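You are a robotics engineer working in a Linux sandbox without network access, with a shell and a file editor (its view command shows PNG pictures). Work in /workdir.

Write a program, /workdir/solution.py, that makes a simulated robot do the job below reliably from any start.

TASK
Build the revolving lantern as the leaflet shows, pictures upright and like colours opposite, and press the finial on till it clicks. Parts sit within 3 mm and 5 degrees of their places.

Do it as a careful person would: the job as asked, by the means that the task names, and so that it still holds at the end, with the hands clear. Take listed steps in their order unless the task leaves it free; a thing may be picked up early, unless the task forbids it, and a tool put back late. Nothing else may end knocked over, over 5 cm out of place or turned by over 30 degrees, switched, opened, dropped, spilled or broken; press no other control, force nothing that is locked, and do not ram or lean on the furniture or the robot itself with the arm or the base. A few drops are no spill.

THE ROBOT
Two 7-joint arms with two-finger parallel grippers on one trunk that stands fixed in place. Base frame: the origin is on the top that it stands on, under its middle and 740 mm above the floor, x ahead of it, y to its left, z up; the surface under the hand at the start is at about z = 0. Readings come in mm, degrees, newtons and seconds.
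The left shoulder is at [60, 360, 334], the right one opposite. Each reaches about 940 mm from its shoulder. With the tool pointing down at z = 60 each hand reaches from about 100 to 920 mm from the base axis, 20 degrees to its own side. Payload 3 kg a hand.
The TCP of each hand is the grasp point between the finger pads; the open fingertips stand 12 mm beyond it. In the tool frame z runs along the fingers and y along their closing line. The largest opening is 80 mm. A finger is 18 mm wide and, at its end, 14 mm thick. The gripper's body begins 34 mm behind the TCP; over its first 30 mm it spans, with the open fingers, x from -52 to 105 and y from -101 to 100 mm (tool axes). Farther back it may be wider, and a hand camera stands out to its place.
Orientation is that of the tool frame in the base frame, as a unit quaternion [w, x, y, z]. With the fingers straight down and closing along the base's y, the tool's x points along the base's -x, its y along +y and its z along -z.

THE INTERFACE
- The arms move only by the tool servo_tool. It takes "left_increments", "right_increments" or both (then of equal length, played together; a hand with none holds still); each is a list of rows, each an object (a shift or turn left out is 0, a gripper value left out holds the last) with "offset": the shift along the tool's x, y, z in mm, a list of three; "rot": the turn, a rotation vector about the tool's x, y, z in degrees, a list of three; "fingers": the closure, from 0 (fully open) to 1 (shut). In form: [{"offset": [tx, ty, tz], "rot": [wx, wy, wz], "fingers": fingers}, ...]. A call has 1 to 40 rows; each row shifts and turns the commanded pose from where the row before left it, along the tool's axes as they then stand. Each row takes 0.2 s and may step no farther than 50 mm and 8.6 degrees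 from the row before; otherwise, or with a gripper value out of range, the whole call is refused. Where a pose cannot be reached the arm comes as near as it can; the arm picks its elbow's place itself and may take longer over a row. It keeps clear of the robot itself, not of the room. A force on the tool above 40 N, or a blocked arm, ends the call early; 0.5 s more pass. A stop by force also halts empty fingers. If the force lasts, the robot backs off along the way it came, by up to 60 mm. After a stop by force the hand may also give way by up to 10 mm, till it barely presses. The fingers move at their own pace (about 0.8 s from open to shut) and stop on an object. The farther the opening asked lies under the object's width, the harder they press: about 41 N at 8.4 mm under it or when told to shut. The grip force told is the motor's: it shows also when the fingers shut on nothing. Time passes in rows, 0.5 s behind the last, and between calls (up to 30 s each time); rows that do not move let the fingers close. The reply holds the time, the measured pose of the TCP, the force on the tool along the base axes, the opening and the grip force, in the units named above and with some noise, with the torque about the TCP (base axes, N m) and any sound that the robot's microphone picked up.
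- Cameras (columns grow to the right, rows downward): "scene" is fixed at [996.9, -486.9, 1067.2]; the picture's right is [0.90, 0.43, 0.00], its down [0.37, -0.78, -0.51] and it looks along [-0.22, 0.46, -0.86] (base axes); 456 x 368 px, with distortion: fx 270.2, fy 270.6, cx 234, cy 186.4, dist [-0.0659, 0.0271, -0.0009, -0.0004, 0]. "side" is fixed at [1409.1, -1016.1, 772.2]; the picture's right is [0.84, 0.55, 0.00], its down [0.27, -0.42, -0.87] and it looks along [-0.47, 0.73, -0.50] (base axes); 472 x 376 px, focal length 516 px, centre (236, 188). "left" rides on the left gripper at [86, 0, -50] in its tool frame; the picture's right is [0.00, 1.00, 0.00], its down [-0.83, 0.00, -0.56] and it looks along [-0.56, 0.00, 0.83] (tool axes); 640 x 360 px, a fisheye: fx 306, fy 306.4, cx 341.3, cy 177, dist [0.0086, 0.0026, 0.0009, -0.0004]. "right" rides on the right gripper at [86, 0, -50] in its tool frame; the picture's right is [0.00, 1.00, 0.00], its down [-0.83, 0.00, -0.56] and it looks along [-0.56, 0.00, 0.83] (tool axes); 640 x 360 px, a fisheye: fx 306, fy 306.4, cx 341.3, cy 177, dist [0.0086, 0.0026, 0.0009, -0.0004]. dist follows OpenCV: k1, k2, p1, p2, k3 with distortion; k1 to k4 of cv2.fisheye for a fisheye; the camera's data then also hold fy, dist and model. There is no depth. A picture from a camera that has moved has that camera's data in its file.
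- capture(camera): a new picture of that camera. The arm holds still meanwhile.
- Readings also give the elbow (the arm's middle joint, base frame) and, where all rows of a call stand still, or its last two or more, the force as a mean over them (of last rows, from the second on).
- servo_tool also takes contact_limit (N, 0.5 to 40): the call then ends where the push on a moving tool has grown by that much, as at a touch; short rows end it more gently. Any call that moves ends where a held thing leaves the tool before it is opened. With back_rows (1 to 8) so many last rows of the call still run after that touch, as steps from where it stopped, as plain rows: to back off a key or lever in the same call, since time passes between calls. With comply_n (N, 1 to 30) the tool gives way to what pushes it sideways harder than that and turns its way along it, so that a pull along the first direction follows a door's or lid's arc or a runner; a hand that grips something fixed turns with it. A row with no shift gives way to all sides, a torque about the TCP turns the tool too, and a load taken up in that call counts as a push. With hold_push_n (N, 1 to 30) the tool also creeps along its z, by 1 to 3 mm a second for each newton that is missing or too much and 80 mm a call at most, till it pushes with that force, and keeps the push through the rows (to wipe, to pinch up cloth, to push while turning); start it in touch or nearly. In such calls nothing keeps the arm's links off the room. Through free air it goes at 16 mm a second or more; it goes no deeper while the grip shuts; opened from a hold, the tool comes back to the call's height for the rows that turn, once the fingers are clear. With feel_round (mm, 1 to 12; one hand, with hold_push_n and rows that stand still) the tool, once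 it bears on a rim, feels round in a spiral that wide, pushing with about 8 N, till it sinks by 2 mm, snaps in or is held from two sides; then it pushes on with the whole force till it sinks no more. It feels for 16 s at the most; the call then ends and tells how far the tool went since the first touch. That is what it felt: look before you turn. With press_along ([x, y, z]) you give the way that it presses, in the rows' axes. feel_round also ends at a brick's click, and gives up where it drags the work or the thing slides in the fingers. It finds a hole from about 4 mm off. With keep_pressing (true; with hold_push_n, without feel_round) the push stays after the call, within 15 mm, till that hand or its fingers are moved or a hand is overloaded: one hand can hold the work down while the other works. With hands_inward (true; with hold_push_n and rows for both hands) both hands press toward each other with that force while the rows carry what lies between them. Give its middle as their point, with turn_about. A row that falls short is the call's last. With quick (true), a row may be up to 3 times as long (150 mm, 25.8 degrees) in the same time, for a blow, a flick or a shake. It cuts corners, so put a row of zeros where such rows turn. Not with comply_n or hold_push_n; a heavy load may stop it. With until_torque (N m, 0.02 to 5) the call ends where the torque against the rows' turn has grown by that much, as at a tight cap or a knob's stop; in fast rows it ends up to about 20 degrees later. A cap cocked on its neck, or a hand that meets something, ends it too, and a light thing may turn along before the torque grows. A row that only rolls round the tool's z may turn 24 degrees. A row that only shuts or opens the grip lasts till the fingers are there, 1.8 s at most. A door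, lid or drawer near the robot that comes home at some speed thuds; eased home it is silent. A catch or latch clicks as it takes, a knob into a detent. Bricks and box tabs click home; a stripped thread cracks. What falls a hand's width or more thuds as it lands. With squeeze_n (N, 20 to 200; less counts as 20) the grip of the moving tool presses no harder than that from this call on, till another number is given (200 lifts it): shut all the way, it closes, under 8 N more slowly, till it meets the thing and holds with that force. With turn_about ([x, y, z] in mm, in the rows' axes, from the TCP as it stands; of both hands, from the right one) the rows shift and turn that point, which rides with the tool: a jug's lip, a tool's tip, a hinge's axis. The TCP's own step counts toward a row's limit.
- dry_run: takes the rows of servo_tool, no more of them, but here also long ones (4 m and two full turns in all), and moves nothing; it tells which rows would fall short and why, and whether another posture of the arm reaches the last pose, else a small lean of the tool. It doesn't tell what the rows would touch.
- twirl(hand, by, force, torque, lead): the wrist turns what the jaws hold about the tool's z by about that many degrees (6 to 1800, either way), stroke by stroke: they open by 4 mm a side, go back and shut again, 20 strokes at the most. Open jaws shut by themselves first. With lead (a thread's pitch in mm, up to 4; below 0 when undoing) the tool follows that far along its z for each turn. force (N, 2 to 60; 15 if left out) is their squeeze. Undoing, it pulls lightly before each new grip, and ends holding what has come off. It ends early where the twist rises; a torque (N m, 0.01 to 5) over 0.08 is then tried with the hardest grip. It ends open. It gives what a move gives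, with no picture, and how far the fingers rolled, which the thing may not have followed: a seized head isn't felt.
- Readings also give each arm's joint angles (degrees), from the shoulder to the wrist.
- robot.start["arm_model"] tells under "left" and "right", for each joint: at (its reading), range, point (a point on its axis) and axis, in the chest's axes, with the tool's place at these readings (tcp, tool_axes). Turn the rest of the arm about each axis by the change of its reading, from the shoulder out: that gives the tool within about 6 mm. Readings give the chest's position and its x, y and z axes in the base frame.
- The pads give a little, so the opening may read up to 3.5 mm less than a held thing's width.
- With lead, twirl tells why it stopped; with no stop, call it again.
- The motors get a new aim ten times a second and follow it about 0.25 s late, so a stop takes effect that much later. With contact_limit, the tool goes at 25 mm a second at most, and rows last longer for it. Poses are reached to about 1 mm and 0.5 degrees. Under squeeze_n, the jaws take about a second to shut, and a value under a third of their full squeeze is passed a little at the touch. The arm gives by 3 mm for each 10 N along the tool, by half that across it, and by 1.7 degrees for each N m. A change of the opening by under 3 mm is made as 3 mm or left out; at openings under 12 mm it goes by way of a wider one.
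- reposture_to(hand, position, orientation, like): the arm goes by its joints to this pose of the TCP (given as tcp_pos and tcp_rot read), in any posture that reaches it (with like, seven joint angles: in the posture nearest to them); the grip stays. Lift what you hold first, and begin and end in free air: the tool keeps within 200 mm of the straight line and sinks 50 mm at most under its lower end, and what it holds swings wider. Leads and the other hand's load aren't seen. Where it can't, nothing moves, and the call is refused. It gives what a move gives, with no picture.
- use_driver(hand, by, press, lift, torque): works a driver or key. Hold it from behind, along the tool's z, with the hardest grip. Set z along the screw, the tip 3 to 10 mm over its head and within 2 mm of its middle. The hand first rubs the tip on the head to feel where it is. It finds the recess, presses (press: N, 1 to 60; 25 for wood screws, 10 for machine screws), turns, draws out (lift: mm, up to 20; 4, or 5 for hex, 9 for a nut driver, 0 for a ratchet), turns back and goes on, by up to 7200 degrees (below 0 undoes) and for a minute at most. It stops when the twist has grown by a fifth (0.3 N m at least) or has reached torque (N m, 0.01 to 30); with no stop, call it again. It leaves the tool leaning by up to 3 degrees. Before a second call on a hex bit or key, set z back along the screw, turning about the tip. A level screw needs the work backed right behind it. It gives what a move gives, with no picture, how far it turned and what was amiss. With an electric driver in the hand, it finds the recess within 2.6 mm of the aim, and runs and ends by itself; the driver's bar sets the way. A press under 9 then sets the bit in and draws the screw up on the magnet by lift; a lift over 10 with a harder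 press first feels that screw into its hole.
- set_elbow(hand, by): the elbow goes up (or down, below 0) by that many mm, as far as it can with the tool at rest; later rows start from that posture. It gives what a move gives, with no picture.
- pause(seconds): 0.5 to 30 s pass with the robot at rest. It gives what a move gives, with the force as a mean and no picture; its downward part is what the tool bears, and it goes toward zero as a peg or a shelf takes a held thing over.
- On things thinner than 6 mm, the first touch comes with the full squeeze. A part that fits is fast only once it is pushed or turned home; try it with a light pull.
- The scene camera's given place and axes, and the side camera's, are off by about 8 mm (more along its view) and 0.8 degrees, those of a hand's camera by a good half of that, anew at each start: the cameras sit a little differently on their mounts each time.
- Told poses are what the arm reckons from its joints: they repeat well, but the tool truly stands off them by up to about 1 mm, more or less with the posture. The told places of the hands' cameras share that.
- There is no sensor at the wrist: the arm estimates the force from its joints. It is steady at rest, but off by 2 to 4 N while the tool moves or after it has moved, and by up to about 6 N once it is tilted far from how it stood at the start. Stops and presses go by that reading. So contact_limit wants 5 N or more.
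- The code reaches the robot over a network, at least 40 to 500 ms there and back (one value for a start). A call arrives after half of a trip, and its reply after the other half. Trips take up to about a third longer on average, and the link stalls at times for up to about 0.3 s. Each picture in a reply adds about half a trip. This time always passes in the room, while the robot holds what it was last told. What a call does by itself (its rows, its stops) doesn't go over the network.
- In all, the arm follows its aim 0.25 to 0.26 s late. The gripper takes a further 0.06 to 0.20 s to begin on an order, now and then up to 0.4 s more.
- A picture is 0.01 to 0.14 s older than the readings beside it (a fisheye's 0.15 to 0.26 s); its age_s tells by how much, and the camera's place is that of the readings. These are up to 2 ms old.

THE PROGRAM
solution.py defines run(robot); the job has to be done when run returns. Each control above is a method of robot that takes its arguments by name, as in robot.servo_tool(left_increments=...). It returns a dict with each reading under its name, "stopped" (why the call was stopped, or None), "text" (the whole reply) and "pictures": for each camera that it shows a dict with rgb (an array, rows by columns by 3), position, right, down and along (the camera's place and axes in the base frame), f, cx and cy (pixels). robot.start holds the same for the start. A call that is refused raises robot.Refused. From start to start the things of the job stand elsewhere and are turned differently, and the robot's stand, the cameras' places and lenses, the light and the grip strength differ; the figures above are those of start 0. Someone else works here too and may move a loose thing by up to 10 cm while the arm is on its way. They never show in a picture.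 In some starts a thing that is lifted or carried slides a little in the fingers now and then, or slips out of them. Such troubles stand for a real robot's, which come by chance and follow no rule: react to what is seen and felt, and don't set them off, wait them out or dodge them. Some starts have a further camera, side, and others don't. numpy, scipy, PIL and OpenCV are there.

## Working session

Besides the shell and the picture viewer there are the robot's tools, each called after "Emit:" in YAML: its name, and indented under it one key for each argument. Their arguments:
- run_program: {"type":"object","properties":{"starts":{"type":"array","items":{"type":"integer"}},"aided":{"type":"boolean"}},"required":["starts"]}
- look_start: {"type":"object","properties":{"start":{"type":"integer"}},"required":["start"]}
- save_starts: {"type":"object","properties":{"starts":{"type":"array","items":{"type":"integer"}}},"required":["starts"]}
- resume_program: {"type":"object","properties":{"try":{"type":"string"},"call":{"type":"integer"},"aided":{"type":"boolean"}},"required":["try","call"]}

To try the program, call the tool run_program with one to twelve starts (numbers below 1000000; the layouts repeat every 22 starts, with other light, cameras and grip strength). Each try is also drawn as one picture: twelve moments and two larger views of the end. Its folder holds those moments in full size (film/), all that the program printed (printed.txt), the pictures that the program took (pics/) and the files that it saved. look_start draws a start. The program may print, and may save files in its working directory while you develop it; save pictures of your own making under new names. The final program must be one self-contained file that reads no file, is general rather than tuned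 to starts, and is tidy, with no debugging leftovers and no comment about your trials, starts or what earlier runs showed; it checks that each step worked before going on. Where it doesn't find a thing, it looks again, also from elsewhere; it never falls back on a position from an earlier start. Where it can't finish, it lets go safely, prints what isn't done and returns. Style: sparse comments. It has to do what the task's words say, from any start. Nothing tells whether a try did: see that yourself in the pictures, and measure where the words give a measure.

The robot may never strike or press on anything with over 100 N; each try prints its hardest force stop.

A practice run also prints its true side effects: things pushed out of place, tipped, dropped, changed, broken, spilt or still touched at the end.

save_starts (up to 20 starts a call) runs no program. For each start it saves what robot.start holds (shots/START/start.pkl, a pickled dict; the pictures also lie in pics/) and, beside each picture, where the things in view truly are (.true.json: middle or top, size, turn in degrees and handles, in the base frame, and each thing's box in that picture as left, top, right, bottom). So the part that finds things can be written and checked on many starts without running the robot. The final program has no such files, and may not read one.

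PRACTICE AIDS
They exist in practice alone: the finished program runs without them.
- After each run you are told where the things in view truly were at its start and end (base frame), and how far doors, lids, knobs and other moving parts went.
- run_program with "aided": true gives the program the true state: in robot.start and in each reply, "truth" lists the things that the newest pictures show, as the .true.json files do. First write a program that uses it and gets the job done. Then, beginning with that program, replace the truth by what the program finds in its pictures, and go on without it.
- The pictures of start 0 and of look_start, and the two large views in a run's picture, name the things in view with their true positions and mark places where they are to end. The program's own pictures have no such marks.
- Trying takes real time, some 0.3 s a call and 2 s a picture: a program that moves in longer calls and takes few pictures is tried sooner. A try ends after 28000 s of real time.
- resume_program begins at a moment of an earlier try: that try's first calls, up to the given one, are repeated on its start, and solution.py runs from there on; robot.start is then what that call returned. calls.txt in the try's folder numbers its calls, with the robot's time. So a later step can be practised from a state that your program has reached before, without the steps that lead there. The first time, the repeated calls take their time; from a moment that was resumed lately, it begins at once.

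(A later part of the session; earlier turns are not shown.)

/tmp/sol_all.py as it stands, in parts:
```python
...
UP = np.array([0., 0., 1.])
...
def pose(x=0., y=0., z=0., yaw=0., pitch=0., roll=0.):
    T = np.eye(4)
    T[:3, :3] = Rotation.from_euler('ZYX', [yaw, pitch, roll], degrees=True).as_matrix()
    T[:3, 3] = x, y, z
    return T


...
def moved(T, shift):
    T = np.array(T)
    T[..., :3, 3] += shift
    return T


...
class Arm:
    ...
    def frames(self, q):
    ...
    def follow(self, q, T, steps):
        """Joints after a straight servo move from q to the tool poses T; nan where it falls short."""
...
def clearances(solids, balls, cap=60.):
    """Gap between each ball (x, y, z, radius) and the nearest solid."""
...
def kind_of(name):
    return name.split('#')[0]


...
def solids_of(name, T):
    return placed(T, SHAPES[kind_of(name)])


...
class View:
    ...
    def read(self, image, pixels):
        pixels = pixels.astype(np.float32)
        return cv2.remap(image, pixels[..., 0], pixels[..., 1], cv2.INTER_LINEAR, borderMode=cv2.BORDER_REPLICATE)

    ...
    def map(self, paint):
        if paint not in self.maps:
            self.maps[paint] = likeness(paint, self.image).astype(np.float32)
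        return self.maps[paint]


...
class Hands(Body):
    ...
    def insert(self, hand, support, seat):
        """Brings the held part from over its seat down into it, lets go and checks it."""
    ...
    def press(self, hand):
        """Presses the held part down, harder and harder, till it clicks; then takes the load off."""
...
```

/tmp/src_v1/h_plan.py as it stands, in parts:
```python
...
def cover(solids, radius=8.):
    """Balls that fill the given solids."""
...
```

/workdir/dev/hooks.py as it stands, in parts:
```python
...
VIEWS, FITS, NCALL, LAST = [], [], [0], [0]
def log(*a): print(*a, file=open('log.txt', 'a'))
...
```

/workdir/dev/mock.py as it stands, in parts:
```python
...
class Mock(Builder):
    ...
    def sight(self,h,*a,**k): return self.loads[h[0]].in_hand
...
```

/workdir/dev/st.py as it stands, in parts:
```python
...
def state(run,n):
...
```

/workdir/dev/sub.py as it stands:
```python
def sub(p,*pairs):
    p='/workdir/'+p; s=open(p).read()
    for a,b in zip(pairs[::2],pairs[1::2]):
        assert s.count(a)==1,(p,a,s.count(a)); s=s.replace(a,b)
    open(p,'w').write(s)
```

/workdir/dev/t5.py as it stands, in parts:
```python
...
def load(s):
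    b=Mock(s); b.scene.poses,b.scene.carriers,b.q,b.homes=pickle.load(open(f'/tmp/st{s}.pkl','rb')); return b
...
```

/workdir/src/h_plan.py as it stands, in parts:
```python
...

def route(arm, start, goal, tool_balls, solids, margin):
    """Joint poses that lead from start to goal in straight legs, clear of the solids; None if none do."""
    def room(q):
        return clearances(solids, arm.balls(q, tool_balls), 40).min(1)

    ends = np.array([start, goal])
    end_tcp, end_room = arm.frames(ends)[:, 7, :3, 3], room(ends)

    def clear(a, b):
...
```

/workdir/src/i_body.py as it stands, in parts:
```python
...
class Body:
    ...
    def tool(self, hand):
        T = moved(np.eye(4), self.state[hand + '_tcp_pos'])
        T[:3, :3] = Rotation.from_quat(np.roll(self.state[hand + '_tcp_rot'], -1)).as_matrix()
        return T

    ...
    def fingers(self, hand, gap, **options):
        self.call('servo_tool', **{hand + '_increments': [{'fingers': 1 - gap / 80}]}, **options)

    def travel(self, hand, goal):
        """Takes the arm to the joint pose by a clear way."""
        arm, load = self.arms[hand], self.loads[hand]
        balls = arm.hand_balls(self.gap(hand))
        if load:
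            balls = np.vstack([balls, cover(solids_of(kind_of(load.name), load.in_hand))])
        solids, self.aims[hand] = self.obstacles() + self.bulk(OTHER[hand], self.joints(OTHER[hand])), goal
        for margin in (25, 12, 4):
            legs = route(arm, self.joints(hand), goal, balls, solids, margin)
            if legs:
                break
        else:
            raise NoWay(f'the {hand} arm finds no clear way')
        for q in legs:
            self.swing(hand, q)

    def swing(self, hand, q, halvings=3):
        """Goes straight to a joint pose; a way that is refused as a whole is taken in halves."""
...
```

```bash
cd /workdir && cat src/d_view.py src/e_find.py src/f_fit.py src/g_scene.py
```

```text
# ---------------------------------------------------------------- pictures

def ramp(x, start, end):
    return np.clip((x - start) / (end - start), 0, 1)


def likeness(paint, rgb):
    """How well colours, given relative to the table's grey, match a paint (0 to 1)."""
    r, g, b = np.moveaxis(np.maximum(rgb, .05), -1, 0)
    warm, blue, bright = np.log(r / g), np.log(b / g), np.maximum(r, g)
    if paint in ('red', 'lacquer'):
        return ramp(warm, .4, .75) * ramp(blue, -.35, -.2) * ramp(bright, .3, .45)
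    if paint == 'green':
        return ramp(warm, -.15, -.35)
    if paint in ('wood', 'gold', 'fan'):
        return ramp(blue, -.1, -.22) * ramp(warm, 0, .08) * ramp(warm, .8, .55)
    if paint == 'cream':
        return ramp(bright, 1.15, 1.4) * ramp(blue, -.02, -.06) * ramp(warm, .2, .1)
    if paint == 'ivory':
        return ramp(blue, -.04, -.09) * ramp(warm, .18, .11) * ramp(bright, .5, .7)
    if paint == 'colour':
        return ramp(np.hypot(warm, blue), .2, .3)
    if paint == 'white':
        return ramp(np.minimum(g, b), .85, 1.3)
    if paint == 'dark':
        return ramp(bright, .95, .65)
    if paint == 'black':
        return ramp(bright, .6, .35)
    if paint == 'print':
        return np.maximum(ramp(warm, .25, .4), ramp(blue, -.5, -.65))
    return ramp(np.hypot(warm, blue), .2, .1) * ramp(bright, .5, .7)


def finger_boxes(gap):
    return [s for y in (-1, 1) for s in (box(9.5, 8, -8, 13, 0, y * (gap / 2 + 7.5)),
                                         box(11, 14, -36, -8, 0, y * (gap / 2 + 15)))]


class View:
    """A picture from a hand's fisheye camera."""

    def __init__(self, picture, hand, tool, gap):
        self.hand, self.tool, self.rgb = hand, tool, picture['rgb']
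        self.told = np.eye(4)
        self.told[:3, :3] = Rotation.from_matrix(
            np.array([picture['right'], picture['down'], picture['along']], float).T).as_matrix()
        self.told[:3, 3] = picture['position']
        self.pose = self.told
        self.focal = np.array([picture['f'], picture.get('fy', picture['f'])])
        self.centre = np.array([picture['cx'], picture['cy']])
        self.lens = np.r_[picture['dist'][3::-1], 1]
        self.size = np.array(self.rgb.shape[1::-1])
        self.fingers = placed(tool, finger_boxes(gap))
        self.image, self.maps = None, {}

    @property
    def eye(self):
        return self.pose[:3, 3]

    def project(self, points):
        X = (points - self.eye) @ self.pose[:3, :3]
        r = np.hypot(X[..., 0], X[..., 1]) + 1e-9
        angle = np.minimum(np.arctan2(r, X[..., 2]), 1.5)
        return X[..., :2] * (angle * np.polyval(self.lens, angle**2) / r)[..., None] * self.focal + self.centre

    def local_rays(self, pixels):
        x = (pixels - self.centre) / self.focal
        angle = radius = np.linalg.norm(x, axis=-1) + 1e-9
        for _ in range(4):
            angle = radius / np.polyval(self.lens, angle**2)
        return np.concatenate([x * (np.sin(angle) / radius)[..., None], np.cos(angle)[..., None]], -1)

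    def rays(self, pixels):
        return self.local_rays(pixels) @ self.pose[:3, :3].T

    def shows(self, pixels, margin=3):
        inside = ((pixels > margin) & (pixels < self.size - 1 - margin)).all(-1)
        return inside & (np.linalg.norm((pixels - self.centre) / self.focal, axis=-1) < 1.04)

    def sees(self, points, solids=(), slack=3.):
        distance = np.linalg.norm(points - self.eye, axis=1)
        first = cast(self.fingers + list(solids), self.eye, unit(points - self.eye)).min(0)
        return self.shows(self.project(points)) & (first > distance - slack)

    def read(self, image, pixels):
        pixels = pixels.astype(np.float32)
        return cv2.remap(image, pixels[..., 0], pixels[..., 1], cv2.INTER_LINEAR, borderMode=cv2.BORDER_REPLICATE)

    def colours(self, points):
        return self.read(self.image, self.project(points)[None])[0]

    def balance(self, grey):
        """Scales the colours by the table's grey, or by the one given if too little of the table shows."""
        table = grid(np.arange(660, 930, 10), np.arange(-550, 450, 10), [0])
        pixels = self.project(table)
        seen = self.read(self.rgb, pixels[None])[0][self.sees(table)].astype(float)
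        seen = seen[np.ptp(seen, axis=1) < .2 * seen.max(1)]
        if len(seen) > 150:
            grey = np.median(seen, 0)
        self.image = cv2.GaussianBlur((self.rgb / grey).astype(np.float32), (0, 0), .6)
        return grey

    def map(self, paint):
        if paint not in self.maps:
            self.maps[paint] = likeness(paint, self.image).astype(np.float32)
        return self.maps[paint]


def grid(*axes):
    return np.array(list(itertools.product(*axes)), float)


# ---------------------------------------------------------------- finding parts

def spots(paint, weight, z, points):
    return [(paint, z, x, y, weight / len(points)) for x, y in points]


def circle(r, n=12, x=0.):
    a = np.arange(n) * 2 * np.pi / n
    return np.c_[x + r * np.cos(a), r * np.sin(a)]


def outline(hx, hy, n=5):
    t = np.linspace(-.85, .85, n)
    return np.vstack([grid(t * hx, (-hy, hy)), grid((-hx, hx), t * hy)])


# Turns to try, and the colours expected (weight over 0) or not (under 0) around a part on the table.
PROBES = {
    'base': (range(0, 90, 5), spots('red', .5, 18, outline(63, 63)) + spots('red', .5, 18, outline(30, 30, 3))
             + spots('red', -.7, 18, outline(82, 82))),
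    'frame': (range(0, 90, 5), spots('red', .5, 24, outline(62, 62)) + spots('red', .5, 24, outline(43, 43))
              + spots('red', -.6, 24, outline(82, 82)) + spots('red', -.6, 24, outline(15, 15, 2))),
    'roof': (range(0, 90, 5), spots('green', .7, 12, outline(57, 57)) + spots('red', .3, 54, circle(7, 6))
             + spots('green', -.7, 12, outline(71, 71))),
    'light': ([0], spots('cream', 1, 18, np.vstack([circle(9), circle(16)])) + spots('cream', -1, 18, circle(27))),
    'drum': ([0], spots('fan', .7, 54, circle(24, 17)) + spots('red', .5, 72, circle(3, 4))
             + spots('fan', -.5, 54, circle(41, 17))),
    'finial': (range(0, 360, 15), spots('wood', .5, 10, circle(7, 8)) + spots('wood', .5, 6, circle(3.5, 6, 13))
               + spots('wood', -.8, 10, circle(28, 16, 4)) + spots('wood', -.4, 10, circle(15, 8)[2:7])
               + spots('red', -1, 10, circle(16, 8, 4)) + spots('green', -1, 10, circle(16, 8, 4))),
    'post stand': (range(0, 360, 3), spots('wood', .7, 18, outline(94, 24, 7))
                   + spots('wood', .3, 120, grid(POST_SLOTS, [0])) + spots('wood', -.7, 18, outline(110, 40, 7))),
    'panel stand': (range(0, 180, 4), spots('print', .4, 110, grid((-40, -20, 0, 20, 40), PANEL_SLOTS))
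                    + spots('print', .6, 54, grid((-40, -20, 0, 20, 40), PANEL_SLOTS))
                    + spots('print', -.7, 110, outline(60, 68)) + spots('red', -.5, 18, outline(30, 36))),
    'leaflet': (np.arange(-21, 21.1, 1.5), [p for inset, weight in ((6, .5), (-6, -.5)) for p in
                spots('white', weight, 2, grid([96 - inset], np.linspace(-200, 200, 21)))
                + spots('white', weight, 2, grid(range(-10, 91, 10), (inset - 210, 210 - inset)))]),
}


class Maps:
    """Several views laid over each other on level planes."""
    CELL, MARGIN = 2, 130

    def __init__(self, views, solids, x_range=(440, 960), y_range=(-720, 1000)):
        self.views, self.solids, self.layers, self.planes = views, solids, {}, {}
        self.xs, self.ys = (np.arange(*r, self.CELL, dtype=np.float32) for r in (x_range, y_range))
        self.depths = []
        for v in views:
            pixels = np.stack(np.meshgrid(*(np.arange(0, n + 4, 4.) for n in v.size)), -1)
            depth = cast(v.fingers + solids, v.eye, v.rays(pixels.reshape(-1, 2))).min(0).reshape(pixels.shape[:2])
            self.depths.append(np.where(v.shows(pixels), np.minimum(depth, 650), 0).astype(np.float32))

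    def layer(self, paint, z):
        if z not in self.planes:
            points = np.stack(np.meshgrid(self.xs, self.ys, [z]), -1)[:, :, 0]
            self.planes[z] = []
            for v, depth in zip(self.views, self.depths):
                pixels, distance = v.project(points).astype(np.float32), np.linalg.norm(points - v.eye, axis=-1)
                weight = (v.read(depth, pixels / 4) > distance - 5) * np.minimum(300 / distance, 1)
                self.planes[z].append((pixels, weight.astype(np.float32)))
        if (paint, z) not in self.layers:
            total = sum(v.read(v.map(paint), p) * w for v, (p, w) in zip(self.views, self.planes[z]))
            mean = total / (sum(w for _, w in self.planes[z]) + .1)
            self.layers[paint, z] = np.pad(cv2.GaussianBlur(mean, (0, 0), .8), self.MARGIN)
        return self.layers[paint, z]

    def clutter(self):
        """Low blocks wherever something coloured shows beside the known things."""
        layer = self.layer('colour', 10)[self.MARGIN:-self.MARGIN, self.MARGIN:-self.MARGIN]
        rows, columns = np.nonzero(cv2.erode(layer, np.ones((3, 3))) > .6)
        points = np.c_[self.xs[columns], self.ys[rows], np.full((len(rows), 2), [10, 0])]
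        cells = np.unique(np.rint(points[clearances(self.solids, points) > 9, :2] / 16), axis=0) * 16
        return [box(10, 10, 0, 10, x, y) for x, y in cells]

    def find(self, kind, count=1, apart=40):
        """The best places for a part, as (score, pose on the table)."""
        yaws, probes = PROBES[kind]
        best = np.full((len(self.ys), len(self.xs)), -9, np.float32)
        turn = np.zeros_like(best)
        for yaw in yaws:
            score, R = np.zeros_like(best), pose(yaw=yaw)[:2, :2]
            for paint, z, x, y, weight in probes:
                i, j = np.rint(R @ [x, y] / self.CELL).astype(int) + self.MARGIN
                score = cv2.scaleAdd(self.layer(paint, z)[j:j + len(self.ys), i:i + len(self.xs)], weight, score)
            turn[score > best] = yaw
            best = np.maximum(best, score)
        found = []
        for _ in range(count):
            j, i = np.unravel_index(best.argmax(), best.shape)
            found.append((float(best[j, i]), pose(self.xs[i], self.ys[j], 0, turn[j, i])))
            best[np.hypot(self.xs - self.xs[i], self.ys[:, None] - self.ys[j]) < apart] = -9
        return found


# ---------------------------------------------------------------- fitting outlines

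def edges(solid, eye, step):
    """Points and directions along the lines that can form a solid's outline from the eye."""
    half, e, lines = solid.half, apply(inv(solid.pose), eye), []

    def line(middle, axis):
        n = int(np.sqrt(24 * half[axis] / step))
        t = (np.arange(n)[:, None] + .5) / max(n, 1) * 2 - 1
        lines.append((middle + t * half * np.eye(3)[axis], np.tile(np.eye(3)[axis], (n, 1))))

    def ring(middle, u, v, r):
        n = int(np.clip(12 * np.sqrt(r / step), 12, 90))
        c, s = circle(1, n).T[:, :, None]
        lines.append((middle + r * (c * u + s * v), c * v - s * u))

    if solid.paint == 'line':
        line(np.zeros(3), half.argmax())
    elif solid.form == 'box':
        for axis, a, b in itertools.product(range(3), (-1, 1), (-1, 1)):
            corner = np.insert([a, b], axis, 0) * half
            if (corner * (e - corner) > 0).sum() in (1, 1 + (solid.paint == 'lacquer')):
                line(corner, axis)
    elif solid.form == 'rod':
        for z in (-half[2], half[2]):
            ring(z * UP, *np.eye(3)[:2], half[0])
        spread = np.arccos(min(1, half[0] / np.hypot(*e[:2])))
        for a in np.arctan2(e[1], e[0]) + np.array([-spread, spread]):
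            line(half * [np.cos(a), np.sin(a), 0], 2)
    else:
        u, k = unit(np.cross(e, [.3, .5, .8])), half[0]**2 / (e @ e)
        ring(k * e, u, np.cross(unit(e), u), half[0] * np.sqrt(1 - k))
    points, directions = (np.vstack(x) for x in zip(*lines or [(np.zeros((0, 3)),) * 2]))
    return apply(solid.pose, points), directions @ solid.pose[:3, :3].T


def paints_hit(solids, eye, rays):
    """Distances to the solids, and the paint that each ray meets; lacquer shows none at a grazing angle."""
    hits = cast(solids, eye, rays)
    first = np.where(np.isfinite(hits.min(0)), hits.argmin(0), -1)
    seen = np.array([s.paint or '' for s in solids] + [''])[first]
    for i in set(first[seen == 'lacquer']):
        s, at = solids[i], np.flatnonzero(first == i)
        face = (np.abs(apply(inv(s.pose), eye + rays[at] * hits[i, at, None])) - s.half).argmax(1)
        seen[at[(np.abs(dot(rays[at], s.pose[:3, :3].T[face])) < .36) & (s.form == 'box')]] = ''
    return hits, seen


def visible_outline(view, own, others):
    """Where a part's paints should end in a view: points, pixels, outward normals and paints."""
    step = max(1., np.linalg.norm(own[0].pose[:3, 3] - view.eye) / 100)
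    pieces = [edges(s, view.eye, step) + (s.paint,) for s in own if s.paint not in (None, 'vague')]
    points, directions = (np.vstack([p[i] for p in pieces]) for i in (0, 1))
    paints = np.concatenate([[p[2]] * len(p[0]) for p in pieces])
    pixels = view.project(points)
    normals = unit(view.project(points + .1 * directions) - pixels) @ [[0, 1], [-1, 0]]
    keep = view.shows(pixels, 6)
    points, pixels, normals, paints = points[keep], pixels[keep], normals[keep], paints[keep]
    distance, sides = np.linalg.norm(points - view.eye, axis=1), []
    for side in (-1, 1):
        rays = view.rays(pixels + side * 1.2 * normals)
        hits, seen = paints_hit(own + view.fingers + others, view.eye, rays)
        sides.append((seen, hits.min(0) - distance, hits[len(own):].min(0) - distance))
    seen, depths, other_depths = np.array([s[0] for s in sides]), *np.array([s[1:] for s in sides]).swapaxes(0, 1)
    in_a, in_b = seen == paints
    inner, outer = np.where(in_a, depths, depths[::-1])
    keep = (in_a != in_b) & (np.abs(inner) < 12) & (outer > -6) & (seen != 'vague').all(0)
    keep |= (paints == 'line') & (np.abs(depths) < 3).all(0) & (np.abs(np.minimum(depths, 9).sum(0)) < 1)
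    keep &= other_depths.min(0) > -4
    return points[keep], pixels[keep], (normals * np.where(in_a, 1, -1)[:, None])[keep], paints[keep]


def trace(view, pixels, normals, paints, reach):
    """How far outward from the pixels each paint ends, or a dark line runs, in the picture, and how surely."""
    steps = np.arange(-reach - 2, reach + 2.1, .5)
    lines = pixels[:, None] + steps[:, None] * normals[:, None]
    sideways = normals[:, None] @ [[0, 1], [-1, 0]]
    colours = np.mean([view.read(view.image, lines + k * sideways) for k in (-1, 0, 1)], 0)
    steep = np.linalg.norm(colours[:, 2:] - colours[:, :-2], axis=2)[:, 2:-2]
    green = colours[paints == 'line', :, 1]
    steep[paints == 'line'] = np.maximum(np.minimum(green[:, :-6], green[:, 6:]) - green[:, 3:-3], 0)
    before, peak, after = steep[:, :-2], steep[:, 1:-1], steep[:, 2:]
    gate = np.ones_like(peak)
    for paint in set(paints) - {'line'}:
        like = likeness(paint, colours[paints == paint])
        gate[paints == paint] = like[:, :-8] * (1 - (0 if paint == 'paper' else .9) * like[:, 8:])
    sure = gate * ramp(peak, .01, .08) * ((peak >= before) & (peak > after))
    best = (sure * np.sqrt(peak) * np.exp(-.7 * (steps[4:-4] / reach)**2)).argmax(1)
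    at = np.arange(len(pixels)), best
    between = (before[at] - after[at]) / np.minimum(before[at] - 2 * peak[at] + after[at], -1e-6) / 4
    return steps[4:-4][best] + np.clip(between, -.25, .25), sure[at]


def leverage(T, points, gradients):
    """Change of the residuals with a small twist of the frame T."""
    g = gradients @ T[:3, :3]
    return np.hstack([g, np.radians(np.cross(apply(inv(T), points), g))])


def outline_terms(view, own, others, reach):
    points, pixels, normals, paints = visible_outline(view, own, others)
    if not len(points):
        return points, points, *np.zeros((3, 0))
    gradients = np.stack([dot(view.project(points + .1 * e) - pixels, normals) * 10 for e in np.eye(3)], 1)
    # From close by, the shapes are less exact than the pixels.
    grain = np.maximum(1, .4 * np.linalg.norm(gradients, axis=1))
    offsets, sure = trace(view, pixels, normals, paints, round(reach * np.median(grain)))
    return points, gradients / grain[:, None], offsets / grain, sure, paints != 'line'


def robust_solve(J, offsets, sure, prior, stiffness, reach):
    """The step that explains the offsets best; outliers count less and less."""
    x = np.zeros(J.shape[1])
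    for scale in np.geomspace(reach, max(.5, reach / 5), 8):
        w = sure / (1 + ((offsets - J @ x) / scale)**2)**2
        x = np.linalg.solve(J.T * w @ J + np.diag(stiffness), J.T * w @ offsets - stiffness * prior)
    return x


def fit(views, shape, T, spread, others, pivot=None, reaches=(8, 4, 2)):
    """The pose of a part that matches its outline in the views, and the share of it that is found there.

    spread tells how far the part may be off T, as shifts and turns in the frame pivot."""
    pivot = T if pivot is None else pivot
    # Beside the pose, each view has a width by which the paints spill over their edges.
    total, stiffness = np.zeros(6 + len(views)), 1 / np.r_[np.maximum(spread, 1e-3), [.4] * len(views)]**2
    for reach in reaches:
        frame = pivot @ twist(total[:6])
        terms = [outline_terms(v, placed(frame @ inv(pivot) @ T, shape), others, reach) for v in views]
        points, gradients, offsets, sure, spills = (np.concatenate(x) for x in zip(*terms))
        if len(points) < 6:
            return T, 0.
        counts = [len(t[0]) for t in terms]
        weights = np.minimum(1, 80 / np.repeat(counts, counts))
        J = np.c_[leverage(frame, points, gradients), np.repeat(np.eye(len(views)), counts, 0) * spills[:, None]]
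        offsets = offsets - J[:, 6:] @ total[6:]
        step = robust_solve(J, offsets, sure * weights, total, stiffness, reach)
        total += step
    share = np.average(np.minimum(1, 2 * sure) * (np.abs(offsets - J @ step) < 1), weights=weights)
    return pivot @ twist(total[:6]) @ inv(pivot) @ T, float(share)


# ---------------------------------------------------------------- the scene

FINIAL_REST = pose(z=10.5, pitch=109) @ pose(z=-9.5)
ON_TABLE = np.array([6, 6, 0, 0, 0, 6.])
# How far a part that rests somewhere may be off its assumed pose (shifts, then turns).
PLAY = {'frame': [6, 6, 3, 5, 5, 6], 'light': [6, 6, 0, 0, 0, 0], 'drum': [6, 6, 0, 0, 0, 0],
        'finial': [6, 6, 0, 0, 0, 20], 'post': [.3, .3, 0, 1, 1, 1], 'spindle': [.3, .3, 0, 1, 1, 0],
        'panel': [1.5, .8, 0, 2, 0, .7], 'leaflet': [10, 20, 0, 0, 0, 2]}
LOOSE = ('base', 'frame', 'roof', 'post stand', 'panel stand', 'drum', 'light', 'finial')
SEATS = {'post stand': {'spindle': pose(-80, 0, 6), **{f'post#{i}': pose(x, 0, 7) for i, x in enumerate(POST_SLOTS)}},
         'panel stand': {f'panel#{i}': pose(0, y, 8) for i, y in enumerate(PANEL_SLOTS)}}
TABLE = box(1500, 1500, -50, 0)
FOUND = .25


class Scene:
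    """The poses of all known things by name, and what each stands in or is built on."""

    def __init__(self):
        self.poses, self.carriers = {}, {}

    def copy(self):
        scene = Scene()
        scene.poses, scene.carriers = dict(self.poses), dict(self.carriers)
        return scene

    def riders(self, name):
        return [rider for rider, carrier in self.carriers.items() if carrier == name]

    def solids(self, but=()):
        return [s for name, T in self.poses.items() if name not in but for s in solids_of(name, T)]

    def move(self, name, T):
        if name not in self.poses:
            for rider, seat in SEATS.get(name, {}).items():
                self.poses[rider], self.carriers[rider] = seat, name
        change = T @ inv(self.poses.get(name, np.eye(4)))
        self.poses.update({rider: change @ self.poses[rider] for rider in self.riders(name)})
        self.poses[name] = T

    def measure(self, name, views, start=None, reaches=(8, 4, 2)):
        kind, T = kind_of(name), self.poses[name] if start is None else start
        pivot = T @ inv(FINIAL_REST) if kind == 'finial' else T
        views = [v for v in views if np.linalg.norm(v.project(T[:3, 3]) - v.centre) < 400]
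        if not views:
            return T, 0.
        return fit(views, LOOKS[kind], T, PLAY.get(kind, ON_TABLE), self.solids([name]), pivot, reaches)

    def find_leaflets(self, views):
        found = [self.measure('leaflet', views, T @ pose(yaw=facing), (12, 6, 3))
                 for _, T in Maps(views, [], (440, 720)).find('leaflet', 8) for facing in (0, 180)]
        kept = []
        for T, share in sorted(found, key=lambda f: -f[1]):
            if share > .42 and all(abs(T[1, 3] - other[1, 3]) > 420 for other in kept):
                kept.append(T)
        self.poses.update({f'leaflet#{i}': T for i, T in enumerate(kept)})
        return len(kept)

    def find(self, kind, views, maps):
        """Puts a loose part where it fits best, apart from the other things; tells how well it does."""
        best, others = (0., None), self.solids([kind] + self.riders(kind))
        for score, T in maps.find(kind, 6 if kind == 'finial' else 2):
            if score < .4 or clearances(others, np.r_[T[:2, 3], 9, 9][None])[0] < -3:
                continue
            starts = {'frame': [T @ pose(z=12), T], 'finial': [T @ FINIAL_REST, T @ pose(8, yaw=180) @ FINIAL_REST]}
            for start in starts.get(kind, [T]):
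                trial = self.copy()
                trial.move(kind, start)
                found, share = trial.measure(kind, views)
                best = max(best, (share * score, found), key=lambda b: b[0])
        if best[0] > FOUND:
            self.move(kind, best[1])
        return best[0]

    def yellowness(self, panel, views):
        points, solids = apply(self.poses[panel], grid(range(-36, 37, 6), (-2, 2), range(30, 101, 5))), self.solids()
        rgb = np.vstack([v.colours(points)[v.sees(points, solids, 1)] for v in views])
        return np.median(np.log((rgb[:, 1] + .02) / (rgb[:, 2] + .02)))
```

```bash
cd /workdir && cat dev/hooks.py dev/x3.py dev/ev.sh dev/lg.sh dev/mk.sh dev/mock.py dev/res.py dev/cp.py dev/st.py
```

```text
import pickle, time, traceback, base64, zlib
np.set_printoptions(precision=2, suppress=True, linewidth=200)
VIEWS, FITS, NCALL, LAST = [], [], [0], [0]
def log(*a): print(*a, file=open('log.txt', 'a'))
def v6(T): return np.r_[T[:3, 3], rotvec(T[:3, :3])]
_call = Body.call
KNOWN = set()
def call(self, control, **kw):
    r = _call(self, control, **kw); NCALL[0] += 1; LAST[0] = NCALL[0]
    h = kw.get('hand') or ('left' if 'left_increments' in kw else 'right' if 'right_increments' in kw else getattr(self, 'lasthand', 'right'))
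    self.lasthand = h
    o = {k: v for k, v in kw.items() if k not in ('hand', 'position', 'orientation', 'like', 'left_increments', 'right_increments', 'seconds')}
    extra = {k: v for k, v in self.state.items() if not k.startswith(('left_', 'right_', 'chest')) and 'joints allow' not in k and not k.startswith('stopped') and k not in ('time_s', 'text', 'stopped', 'pictures', 'truth', 'stops so far')}
    log(f"  [{NCALL[0]} {self.state['time_s']}] {control[:5]} {h[0]} {o or ''} p{self.tool(h)[:3,3]} F{self.force(h)} M{np.array(self.state[h+'_moment'])} g{self.gap(h)} {(r or '')[:75]} {('EXTRA ' + str(extra)) if extra else ''}")
    print(NCALL[0], self.state['text'], file=open('text.txt', 'a'))
    return r
Body.call = call
_look = Body.look
def look(self, hand, *a, **k):
    v = _look(self, hand, *a, **k); NCALL[0] += 1; v.index = len(VIEWS); VIEWS.append(v); log(f'  view {v.index} {hand}'); return v
Body.look = look
_fit = fit
def fit(views, shape, T, spread, others, pivot=None, *a, **k):
    kind = ([n for n, s in [*SHAPES.items(), *LOOKS.items()] if s is shape] + ['lantern'])[0]
    X, share = _fit(views, shape, T, spread, others, pivot, *a, **k)
    if len(views) < 10 and all(hasattr(v, 'index') for v in views) and (kind != 'leaflet'):
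        P = T if pivot is None else pivot
        FITS.append(([v.index for v in views], kind, T, X, share, others, spread, pivot, [tuple(s) for s in shape]))
        log(f'  fit {len(FITS)-1} {kind} v{[v.index for v in views]} share {share:.2f} d{v6(inv(P) @ X @ inv(T) @ P)} at {X[:3,3]} yaw {yaw_of(X):.1f} lean {lean_of(X):.1f}')
    return X, share
def checkpoint(self, tag):
    d = {k: v for k, v in self.__dict__.items() if k not in ('robot', 'state', 'arms', 'scene')}
    d['loads'] = {h: l and tuple(l) for h, l in self.loads.items()}; d['clutter'] = [tuple(c) for c in self.clutter]
    pickle.dump((d, self.scene.__dict__, LAST[0]), open(f'cp_{tag}.pkl', 'wb')); log(f'== {tag} call {LAST[0]} t {self.state["time_s"]}')
def restore(self, blob):
    d, sc, NCALL[0] = pickle.loads(zlib.decompress(base64.b64decode(blob)))
    self.__dict__.update(d); self.scene.__dict__.update(sc); self.loads = {h: l and Load(*l) for h, l in d['loads'].items()}
    self.clutter = [Solid(*c) for c in self.clutter]
def dump():
    vs = [dict({k: x for k, x in v.__dict__.items() if k not in ('maps', 'image', 'fingers')}, fingers=[tuple(s) for s in v.fingers], grey=np.median((v.rgb / (v.image + 1e-6)).reshape(-1, 3)[::7], 0)) for v in VIEWS]
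    fs = [f[:5] + ([tuple(s) for s in f[5]],) + f[6:] for f in FITS]
    pickle.dump((vs, fs), open('fits.pkl', 'wb'))
_begin, _run = Builder.begin, run
def begin(self):
    if 'BLOB' in globals(): restore(self, BLOB)
    else:
        _begin(self); checkpoint(self, 'survey')
        log('SCENE', {n: (T[:3, 3].round(1).tolist(), round(yaw_of(T), 1)) for n, T in self.scene.poses.items()}, self.yellow)
Builder.begin = begin
def run(robot):
    try: _run(robot)
    except Exception:
        log(traceback.format_exc()); print('EXC', traceback.format_exc()[-300:])
    dump()
#!/bin/bash
# events of runs, compact
for r in "$@"; do echo "#### $r"; python - "$r" <<'PY'
import sys,re
out=[]
for i,l in enumerate(open(f'/workdir/runs/{sys.argv[1]}/log.txt'),1):
    w=l.split()
    if not w: continue
    if w[0]=='JOB': out.append(f'\n{i}:{w[1]} {w[2][0]}{w[3]} s{w[4]} t{w[6]}')
    elif w[0]=='SHORT': out.append(f'S{float(w[2]):.1f}')
    elif w[0]=='CHECK': out.append('C'+w[1]+re.sub(r'\s+',' ',l[l.index('['):l.index(']')+1]))
    elif w[0]=='NOTE' and w[1] in('witness','refused'): out.append(w[1][0]+w[2])
    elif w[0]=='PUSHED': out.append(f'P{float(w[2]):.1f}')
    elif w[0] in('TROUBLE','DRAG','RAKE','STROKE','Traceback','NOTE'): out.append(f'<{i}:'+' '.join(w)[:75]+'>')
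    elif w[0]=='carry': out.append(f'<{i}:carry>')
    elif 'EXTRA' in l and 'stopped in' not in l: out.append(f'<{i}:'+l.split('EXTRA')[1].strip()[:60]+'>')
print(' '.join(out))
PY
done
#!/bin/bash
# short log: no pauses/repos/plain servos
sed -n "${2:-1,\$}p" /workdir/runs/$1/log.txt | grep -v -E "\] (pause|repos)|^  view|servo .  p" | sed -e 's/the force on the tool changed.*//' -e "s/'contact_limit'/cl/" | cut -c1-190
#!/bin/bash
export OMP_NUM_THREADS=1 OPENBLAS_NUM_THREADS=1; cd /workdir/dev; a=(); b=(); i=0
for s in "$@"; do if (( i++ % 2 )); then b+=($s); else a+=($s); fi; done
python mock.py ${a[@]} > /tmp/a.txt 2>&1 & sleep 2; python mock.py ${b[@]} > /tmp/b.txt 2>&1; wait; cat /tmp/a.txt /tmp/b.txt | sort -n -s
# kinematic dry run of the whole plan, no pictures
import build,sys
build.load('/workdir/dev/hooks.py')
from data import *
import sol,time
from feas2 import scene
LOG=[]
sol.log=lambda *a: LOG.append(' '.join(map(str,a)))
sol.checkpoint=lambda *a: None
def clutter(s):
    fn=rundir(s)+'/clutter.pkl'
    if not os.path.exists(fn): pickle.dump([tuple(c) for c in Maps(survey(s),scene(s).solids(),(500,920),(-560,560)).clutter()],open(fn,'wb'))
    return [Solid(*c) for c in pickle.load(open(fn,'rb'))]
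class Rob:
    class Refused(Exception): pass
class Mock(Builder):
    def __init__(self,s):
        r=Rob(); r.start=pickle.load(open(f'/workdir/shots/{s%22}/start.pkl','rb')); super().__init__(r); self.scene=scene(s%22)
        if s>=22:
            g=np.random.default_rng(s)
            for _ in range(200):
                n=LOOSE[g.integers(8)]; d=np.r_[g.uniform(-70,70,2),0]; T=moved(self.scene.poses[n],d)
                b=cover(solids_of(n,T))
                if 480<b[:,0].min() and b[:,0].max()<925 and clearances(self.scene.solids([n]+self.scene.riders(n)),b).min()>12: self.scene.move(n,T); LOG.append(f'MOVED {n} {d}'); break
        self.q={h:self.posture(h,*PARKING) for h in HANDS}; self.g=dict.fromkeys(HANDS,80.); self.homes=dict(self.scene.poses)
        P=sorted(self.parts('panel'),key=lambda n:self.scene.poses[n][0,3]); self.yellow={P[1],P[3]}; self.n=0; self.clutter=clutter(s%22); self.room=(99,)
    def tool(self,h): return self.arms[h].frames(self.q[h])[0,7]
    def joints(self,h): return self.q[h]
    def gap(self,h): return self.g[h]
    def call(self,control,**k):
        self.n+=1
        if control=='reposture_to': self.q[k['hand']]=self.arms[k['hand']].from_readings(k['like'])
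    def glide(self,h,T,*a,**k):
        self.n+=1; q=self.arms[h].follow(self.q[h][None],T[None],6)[0]
        if np.isnan(q[0]): LOG.append(f'SHORTFALL {h} {T[:3,3]}'); raise Failed('falls short')
        self.q[h]=q; c=clearances(self.scene.solids(),self.arms[h].balls(q)).min(); self.room=min(self.room,(round(float(c)),LOG[-1][:18]))
    def fingers(self,h,g,**k): self.g[h]=g or HANDLING[kind_of(self.target)].width
    def grasp(self,g): self.target=g.name; super().grasp(g)
    def locate(self,*a): pass
    def seek(self,*a): pass
    def check(self,*a): pass
    def find_finial(self,*a): pass
    def sight(self,h,*a,**k): return self.loads[h[0]].in_hand
if __name__=='__main__':
  for s in map(int,sys.argv[1:]):
    LOG.clear(); b=Mock(s); t=time.time(); end='ok'
    try: b.build(); b.withdraw()
    except Failed as e: end=f'FAILED {e}'
    open(f'/tmp/mock{s}.txt','w').write('\n'.join(LOG))
    out=[]
    for l in LOG:
        w=l.split()
        if w[0]=='JOB': out.append(f'{w[1][:2]}{w[2][0]}{w[6]}:{w[4].lstrip("0")}')
        elif w[0] in('DRAG','STROKE','TROUBLE','SHORTFALL','MOVED'): out.append('<'+' '.join(w if w[0]!='STROKE' else [w[0],w[2][:4]]+w[-4:])[:60]+'>')
        elif w[0]=='RAKE': out.append(f'<RAKE {w[1]} {float(w[2]):.2f}>')
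        elif w[:2]==['NOTE','witness']: out.append('w'+w[2].lstrip('0'))
        elif w[0]=='carry': out.append('<carry>')
    print(s,end,b.room,f'{time.time()-t:.0f}s',' '.join(out),flush=True)
# usage: res.py RUN TAG xfile [call]  -> solution.py that restores the checkpoint
import sys,pickle,zlib,base64,build,glob
run,tag,x=sys.argv[1:4]
d,sc,n=pickle.load(open(f'/workdir/runs/{run}/cp_{tag}.pkl','rb'))
if len(sys.argv)>4: n=int(sys.argv[4])
blob=base64.b64encode(zlib.compress(pickle.dumps((d,sc,n)))).decode()
open('/workdir/solution.py','w').write(build.text(sorted(glob.glob('/workdir/src/[a-x]_*.py'))+['/workdir/dev/hooks.py','/workdir/dev/'+x])+f'\nBLOB = {blob!r}\n')
print('try',run,'call',n)
import build,sys,pickle
if 'sol' not in sys.modules: build.load('/workdir/dev/hooks.py')
from sol import *
import sol
class R: pass
def body(run,tag):
    r=R(); r.start=pickle.load(open('/workdir/shots/5/start.pkl','rb')); b=Builder(r)
    d,sc,n=pickle.load(open(f'/workdir/runs/{run}/cp_{tag}.pkl','rb')); b.__dict__.update(d); b.scene.__dict__.update(sc)
    b.loads={h:l and Load(*l) for h,l in d['loads'].items()}; b.clutter=[Solid(*c) for c in b.clutter]
    return b
import re,ast
def state(run,n):
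    t=open(f'/workdir/runs/{run}/text.txt').read(); m=re.search(rf'^{n} (time_s.*?)^stops so far|^{n} (time_s.*?)^\d+ time_s',t,re.S|re.M); d={}
    for l in (m.group(1) or m.group(2)).split('\n'):
        if ': ' in l:
            k,v=l.split(': ',1)
            try: d.setdefault(k,ast.literal_eval(v))
            except Exception: pass
    return d
```

```bash
cd /workdir && grep -c "NOTE refused" runs/0{1,2}*/log.txt 2>/dev/null | grep -v ":0" | head -20; cat dev/build.py dev/sub.py; cat dev/t15.py; ls runs | tail -30
```

```text
runs/018_start0/log.txt:1
runs/018_start13/log.txt:1
runs/018_start5/log.txt:5
runs/019_start0/log.txt:2
runs/019_start13/log.txt:2
runs/019_start2/log.txt:1
runs/019_start5/log.txt:2
runs/019_start6/log.txt:1
runs/020_start28/log.txt:1
runs/020_start29/log.txt:7
runs/020_start31/log.txt:1
import glob,sys,re
def text(files,final=False):
    out=''.join(open(f).read() for f in files)
    if final: out=''.join(l for l in out.splitlines(True) if not l.rstrip().endswith('#DEV'))
    return out
def load(*extra):
    import types
    m=types.ModuleType('sol'); src=text(sorted(glob.glob('/workdir/src/[a-x]_*.py'))+list(extra))
    open('/tmp/sol_all.py','w').write(src)
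    exec(compile(src,'/tmp/sol_all.py','exec'),m.__dict__); sys.modules['sol']=m
    return m
if __name__=='__main__':
    final='final' in sys.argv
    extra=[a for a in sys.argv[1:] if a.endswith('.py')]
    open('/workdir/solution.py','w').write(text(sorted(glob.glob('/workdir/src/[a-x]_*.py'))+extra,final))
def sub(p,*pairs):
    p='/workdir/'+p; s=open(p).read()
    for a,b in zip(pairs[::2],pairs[1::2]):
        assert s.count(a)==1,(p,a,s.count(a)); s=s.replace(a,b)
    open(p,'w').write(s)
from cp import *
from st import state
R='020_start29'; b=body(R,'post2'); arm=b.arms['left']; b.state=state(R,263)
plans=b.assign('post',b.scene,b.seatings('post',b.scene)); p=[p for p in plans if p.grasp.name=='post#2'][0]
print(p.score,p.seat,np.round(arm.to_readings(p.start)),arm.frames(p.start)[0,7,:3,3].round())
b.scene.poses.pop('post#2'); b.state=state(R,279); ih=inv(p.grasp.grip)
balls=np.vstack([arm.hand_balls(16),cover(solids_of('post',ih))]); solids=b.obstacles()+b.bulk('right',b.joints('right'))
for m in (25,12,4):
    legs=route(arm,b.joints('left'),p.start,balls,solids,m)
    print(m,legs and [(np.round(arm.to_readings(q)),arm.frames(q)[0,7,:3,3].round()) for q in legs])
print(np.round(arm.to_readings(b.joints('left'))))
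015_start5
016_start0
016_start1
016_start5
017_start0
018_start0
018_start1
018_start13
018_start5
019_start0
019_start1
019_start13
019_start2
019_start3
019_start4
019_start5
019_start6
020_start28
020_start29
020_start30
020_start31
020_start32
020_start33
020_start34
020_start37
021_start31
022_start31
023_start31
024_start31
025_start29
```

```bash
cd /workdir && grep -n -A3 -B1 "NOTE refused" runs/020_start29/log.txt runs/020_start28/log.txt | cut -c1-200 | head -50; grep -h "refused" runs/0*/printed.txt | cut -c1-300 | sort | uniq -c | head; grep -h "TROUBLE a move" runs/*/log.txt | cut -c1-400 | sort | uniq -c | head
```

```text
runs/020_start29/log.txt-61-STROKE 0.19919432850422494 0.1277977665752835 [912.59 100.97   2.5 ] [-42.43  42.43   0.  ]
runs/020_start29/log.txt:62:NOTE refused 3
runs/020_start29/log.txt-63-  [53 115.7] repos l  p[727.5  40.  138.9] F[-2.  -0.9 -1.5] M[ 0.05 -0.2  -0.18] g15.9  
runs/020_start29/log.txt-64-  [54 118.1] repos l  p[778.8  -2.3 149. ] F[-1.5 -2.9 -3.5] M[ 0.26 -0.09 -0.12] g15.9  
runs/020_start29/log.txt:65:NOTE refused 3
runs/020_start29/log.txt-66-  [55 121.0] repos l  p[846.1   9.3 163.9] F[-2.9 -3.2 -1.1] M[ 0.31 -0.19  0.14] g15.9  
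runs/020_start29/log.txt-67-  [56 123.0] repos l  p[912.7 101.3 175.5] F[-2.2 -4.4 -1.8] M[ 0.14 -0.3   0.55] g15.9  
runs/020_start29/log.txt-68-  [57 126.4] servo l {'contact_limit': 6} p[912.7 101.4 113.8] F[-0.3 -2.3  0.4] M[0.08 0.   0.12] g15.9  
--
runs/020_start29/log.txt-73-  view 13 left
runs/020_start29/log.txt:74:NOTE refused 3
runs/020_start29/log.txt:75:NOTE refused 2
runs/020_start29/log.txt-76-  [63 139.2] repos l  p[855.4 114.6 223.2] F[-0.3 -0.8 -1.9] M[-0.2  -0.12  0.16] g15.9  
runs/020_start29/log.txt-77-  [64 141.7] repos l  p[834.7  99.3 265.4] F[-1.2 -1.8 -1.8] M[-0.09 -0.22  0.3 ] g15.9  
runs/020_start29/log.txt:78:NOTE refused 2
runs/020_start29/log.txt-79-  [65 144.4] repos l  p[811.1  98.1 303.1] F[ 0.4 -3.  -2.7] M[ 0.08 -0.15  0.27] g15.9  
runs/020_start29/log.txt-80-  [66 146.9] repos l  p[790.5 109.8 340.2] F[-2.1 -2.6 -0.8] M[ 0.19 -0.3   0.18] g15.9  
runs/020_start29/log.txt-81-  [67 148.1] pause l  p[790.1 109.8 340.3] F[-2.1 -2.8 -0.2] M[ 0.14 -0.25  0.21] g15.9  
--
runs/020_start29/log.txt-171-  [105 205.2] repos l  p[857.2 142.1 159.6] F[-1.6 -2.9 -1.2] M[ 0.16 -0.15  0.08] g38.6  
runs/020_start29/log.txt:172:NOTE refused 3
runs/020_start29/log.txt-173-  [106 208.1] repos l  p[727.1  -6.7 140.1] F[-1.4 -1.7 -1.8] M[ 0.17  0.01 -0.07] g38.6  
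runs/020_start29/log.txt-174-  [107 210.7] repos l  p[585.2 -96.4 141.1] F[ 1.1 -1.  -1.2] M[ 0.    0.26 -0.02] g38.6  
runs/020_start29/log.txt-175-  [108 211.9] repos l  p[585.1 -96.8  73.4] F[-0.6 -3.2 -0.1] M[ 0.22 -0.03  0.02] g38.6  
--
runs/020_start29/log.txt-1492-  [625 1074.7] servo r  p[ 789.8 -337.6   76.2] F[-1.7 -0.9  2.4] M[-0.18  0.02 -0.02] g19.7  
runs/020_start29/log.txt:1493:NOTE refused 3
runs/020_start29/log.txt-1494-  [626 1079.4] repos r  p[ 712.5 -291.   176.7] F[-1.3 -1.1 -0.1] M[ 0.35  0.01 -0.08] g19.7  
runs/020_start29/log.txt-1495-  [627 1084.1] repos r  p[ 655.6 -170.   303.9] F[ 0.4 -1.   1.8] M[0.41 0.05 0.06] g19.7  
runs/020_start29/log.txt-1496-  [628 1087.5] repos r  p[578.3 -93.3 234.7] F[ 1.2 -1.7  2.1] M[0.24 0.11 0.28] g19.7  
--
runs/020_start28/log.txt-1250-  [523 813.8] repos l  p[849.2 293.7  99.3] F[1.5 0.1 1. ] M[-0.22  0.13 -0.2 ] g19.9  
runs/020_start28/log.txt:1251:NOTE refused 3
runs/020_start28/log.txt-1252-  [524 817.2] repos l  p[842.7 298.3  77.1] F[-0.5  1.  -0.9] M[ 0.01 -0.08 -0.04] g19.9  
runs/020_start28/log.txt-1253-  [525 820.3] repos l  p[842.1 299.3  79. ] F[-0.4  0.  -0.2] M[-0.06 -0.19  0.04] g19.9  
runs/020_start28/log.txt-1254-  [526 822.7] repos l  p[848.7 301.9  75.5] F[ 0.5  0.6 -0.4] M[-0.23 -0.12 -0.04] g19.9  
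      1 NO [  19.   28.   -0.   87.   -3.   41. -159.] [ 790. -110.  340.] a move was refused: it found no way there; nothing moved
      1 NO [ 12.  55.   2.  76.   9.   4. -11.] [ 900. -178.  176.] a move was refused: it found no way there; nothing moved
      4 TROUBLE a move was refused: it found no way there; nothing moved
```

```bash
cd /workdir && cp -r src /tmp/src_bak_0516 && python - <<'E'
import sys; sys.path.insert(0,'dev')
from sub import sub
s=open('src/h_plan.py').read()
i=s.index('def route(')
s=s[:i]+'''def waypoints(arm, start, goal, count=900):
    """Joint poses above and around the way from start to goal, the nearer ones first."""
    random, spread = np.random.default_rng(0), np.linspace(0, 1, count)[:, None]
    vias = start + random.choice([0, .25, .5, .75, 1], (count, 1), p=[.27, .14, .18, .14, .27]) * (goal - start)
    vias = np.clip(vias + random.normal(0, [.3, .3, .3, .4, .7, .7, .7], (count, 7)) * spread, arm.low, arm.high)
    aside = random.normal([-.3, 0, 0], [.4, .4, 0], (count, 3)) * random.choice([0, 1, 1], (count, 1))
    rise = random.uniform(20, np.minimum(60 + 900 * spread, 300))
    vias = arm.follow(vias, moved(arm.frames(vias)[:, 7], rise * (UP + aside)), 4)
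    return vias[~np.isnan(vias[:, 0])]


def route(arm, start, goal, tool_balls, solids, margin):
    """Joint poses that lead from start to goal in straight legs, clear of the solids; None if none do."""
    ends = np.array([start, goal])
    end_tcp = arm.frames(ends)[:, 7, :3, 3]
    end_room = clearances(solids, arm.balls(ends, tool_balls), 40).min(1)

    def free(q):
        # The margin is less near the two ends, where things may be close.
        near = np.linalg.norm(arm.frames(q)[:, 7, None, :3, 3] - end_tcp, axis=2) / 8 + end_room - 2
        return clearances(solids, arm.balls(q, tool_balls), margin + 1).min(1) > np.minimum(margin, near.min(1))

    def clear(a, b):
        q = np.linspace(a, b, int(np.abs(a - b).max() / .03) + 6)
        return free(q[2::5]).all() and free(q).all()

    if clear(start, goal):
        return [start, goal]
    # Two trees of ways grow from the ends till they share a pose.
    vias, trees = waypoints(arm, start, goal), ([[start]], [[goal]])
    for via in vias[free(vias)][:250]:
        links = []
        for tree in trees:
            nearest = sorted(tree[1:], key=lambda way: np.linalg.norm(way[-1] - via) + len(way) / 4)[:2]
            links += itertools.islice((way for way in tree[:1] + nearest if clear(way[-1], via)), 1)
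            if links and links[-1][0] is tree[0][0]:
                tree.append(links[-1] + [via])
        if len(links) == 2:
            return links[0] + [via] + links[1][::-1]
    return None
'''
s=s.replace('''        links = []
        for tree in trees:
            nearest = sorted(tree[1:], key=lambda way: np.linalg.norm(way[-1] - via) + len(way) / 4)[:2]
            links += itertools.islice((way for way in tree[:1] + nearest if clear(way[-1], via)), 1)
            if links and links[-1][0] is tree[0][0]:
                tree.append(links[-1] + [via])
        if len(links) == 2:
            return links[0] + [via] + links[1][::-1]
''','''        for tree in trees:
            nearest = sorted(tree[1:], key=lambda way: np.linalg.norm(way[-1] - via) + len(way) / 4)[:2]
            for way in tree[:1] + nearest:
                if clear(way[-1], via):
                    tree.append(way + [via])
                    break
        if all(tree[-1][-1] is via for tree in trees):
            return trees[0][-1] + trees[1][-1][-2::-1]
''')
open('src/h_plan.py','w').write(s)
sub('src/i_body.py','''            balls = np.vstack([balls, cover(solids_of(kind_of(load.name), load.in_hand))])
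''','''            # It may slide down in the fingers.
            shapes = [solids_of(load.name, moved(load.in_hand, -sag * self.tool(hand)[2, :3])) for sag in (0, 14)]
            balls = np.vstack([balls, *map(cover, shapes)])
''','''        for q in legs:
            self.swing(hand, q)
''','''        log('ROUTE', hand, margin, len(legs) - 1)  #DEV
        # Given a long leg at once, the robot would choose a way of its own.
        for a, b in zip(legs, legs[1:]):
            for q in np.linspace(a, b, int(np.abs(b - a).max()) + 2)[1:]:
                self.swing(hand, q)
''')
sub('dev/mock.py',"    def sight(self","    def press(self,*a): self.clicked=True\n    def sight(self",
 "        elif w[0]=='carry'","        elif w[0]=='ROUTE' and (w[2]!='25' or int(w[3])>3): out.append(f'[m{w[2]}/{w[3]}]')\n        elif w[0]=='carry'")
sub('dev/ev.sh',"    elif w[0]=='carry'","    elif w[0]=='ROUTE' and w[2]!='25': out.append(f'[m{w[2]}/{w[3]}]')\n    elif w[0]=='carry'")
sub('dev/hooks.py',"    print(NCALL[0], self.state['text']","    if 'like' in kw and np.abs(np.array(kw['like']) - self.state[h + '_joint angles']).max() > 6: log('NOTE posture', (np.array(kw['like']) - self.state[h + '_joint angles']).round())\n    print(NCALL[0], self.state['text']")
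E
cd dev && time python t15.py
```

```text
0.2591041987612376 0 [  28.   61.    0.   48.   20.  100. -145.] [630. -34. 161.]
25 [(array([ 60.,  69., -64.,  66.,  25.,  87., 109.]), array([722., 161., 180.])), (array([ 56.,  68., -66.,  57.,  23.,  93., 106.]), array([740., 159., 240.])), (array([ 52.,  60., -53.,  50.,  13.,  99.,  36.]), array([724., 118., 286.])), (array([ 40.,  59., -32.,  39.,  24.,  99., -15.]), array([720.,  26., 270.])), (array([  20.,   56.,    4.,   45.,   26.,  109., -134.]), array([649.,   8., 258.])), (array([  25.,   53.,   -2.,   44.,   26.,  111., -144.]), array([636., -11., 296.])), (array([  30.,   57.,   -7.,   50.,   13.,   94., -160.]), array([687.,  17., 185.])), (array([  28.,   61.,    0.,   48.,   20.,  100., -145.]), array([630., -34., 161.]))]
12 [(array([ 60.,  69., -64.,  66.,  25.,  87., 109.]), array([722., 161., 180.])), (array([ 56.,  68., -66.,  57.,  23.,  93., 106.]), array([740., 159., 240.])), (array([ 51.,  61., -50.,  58.,  22.,  99.,  48.]), array([693., 123., 206.])), (array([ 53.,  62., -51.,  62.,  26.,  94.,  49.]), array([693., 116., 176.])), (array([ 52.,  56., -36.,  57.,  23.,  96., -15.]), array([644., -12., 203.])), (array([  32.,   30.,   -2.,   73.,   24.,   93., -142.]), array([586., -37., 351.])), (array([ 37.,  58., -16.,  53.,  26.,  99., -84.]), array([632., -17., 167.])), (array([ 37.,  56., -15.,  58.,  17.,  90., -79.]), array([664.,  13., 150.])), (array([ 43.,  66., -32.,  55.,  24.,  92., -14.]), array([682.,  67.,  93.])), (array([  28.,   61.,    0.,   48.,   20.,  100., -145.]), array([630., -34., 161.]))]
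4 [(array([ 60.,  69., -64.,  66.,  25.,  87., 109.]), array([722., 161., 180.])), (array([ 57.,  67., -66.,  61.,  24.,  92., 107.]), array([734., 170., 232.])), (array([  28.,   61.,    0.,   48.,   20.,  100., -145.]), array([630., -34., 161.]))]
[ 60.  69. -64.  66.  25.  87. 109.]
real	0m3.279s
user	0m3.081s
sys	0m0.187s
```

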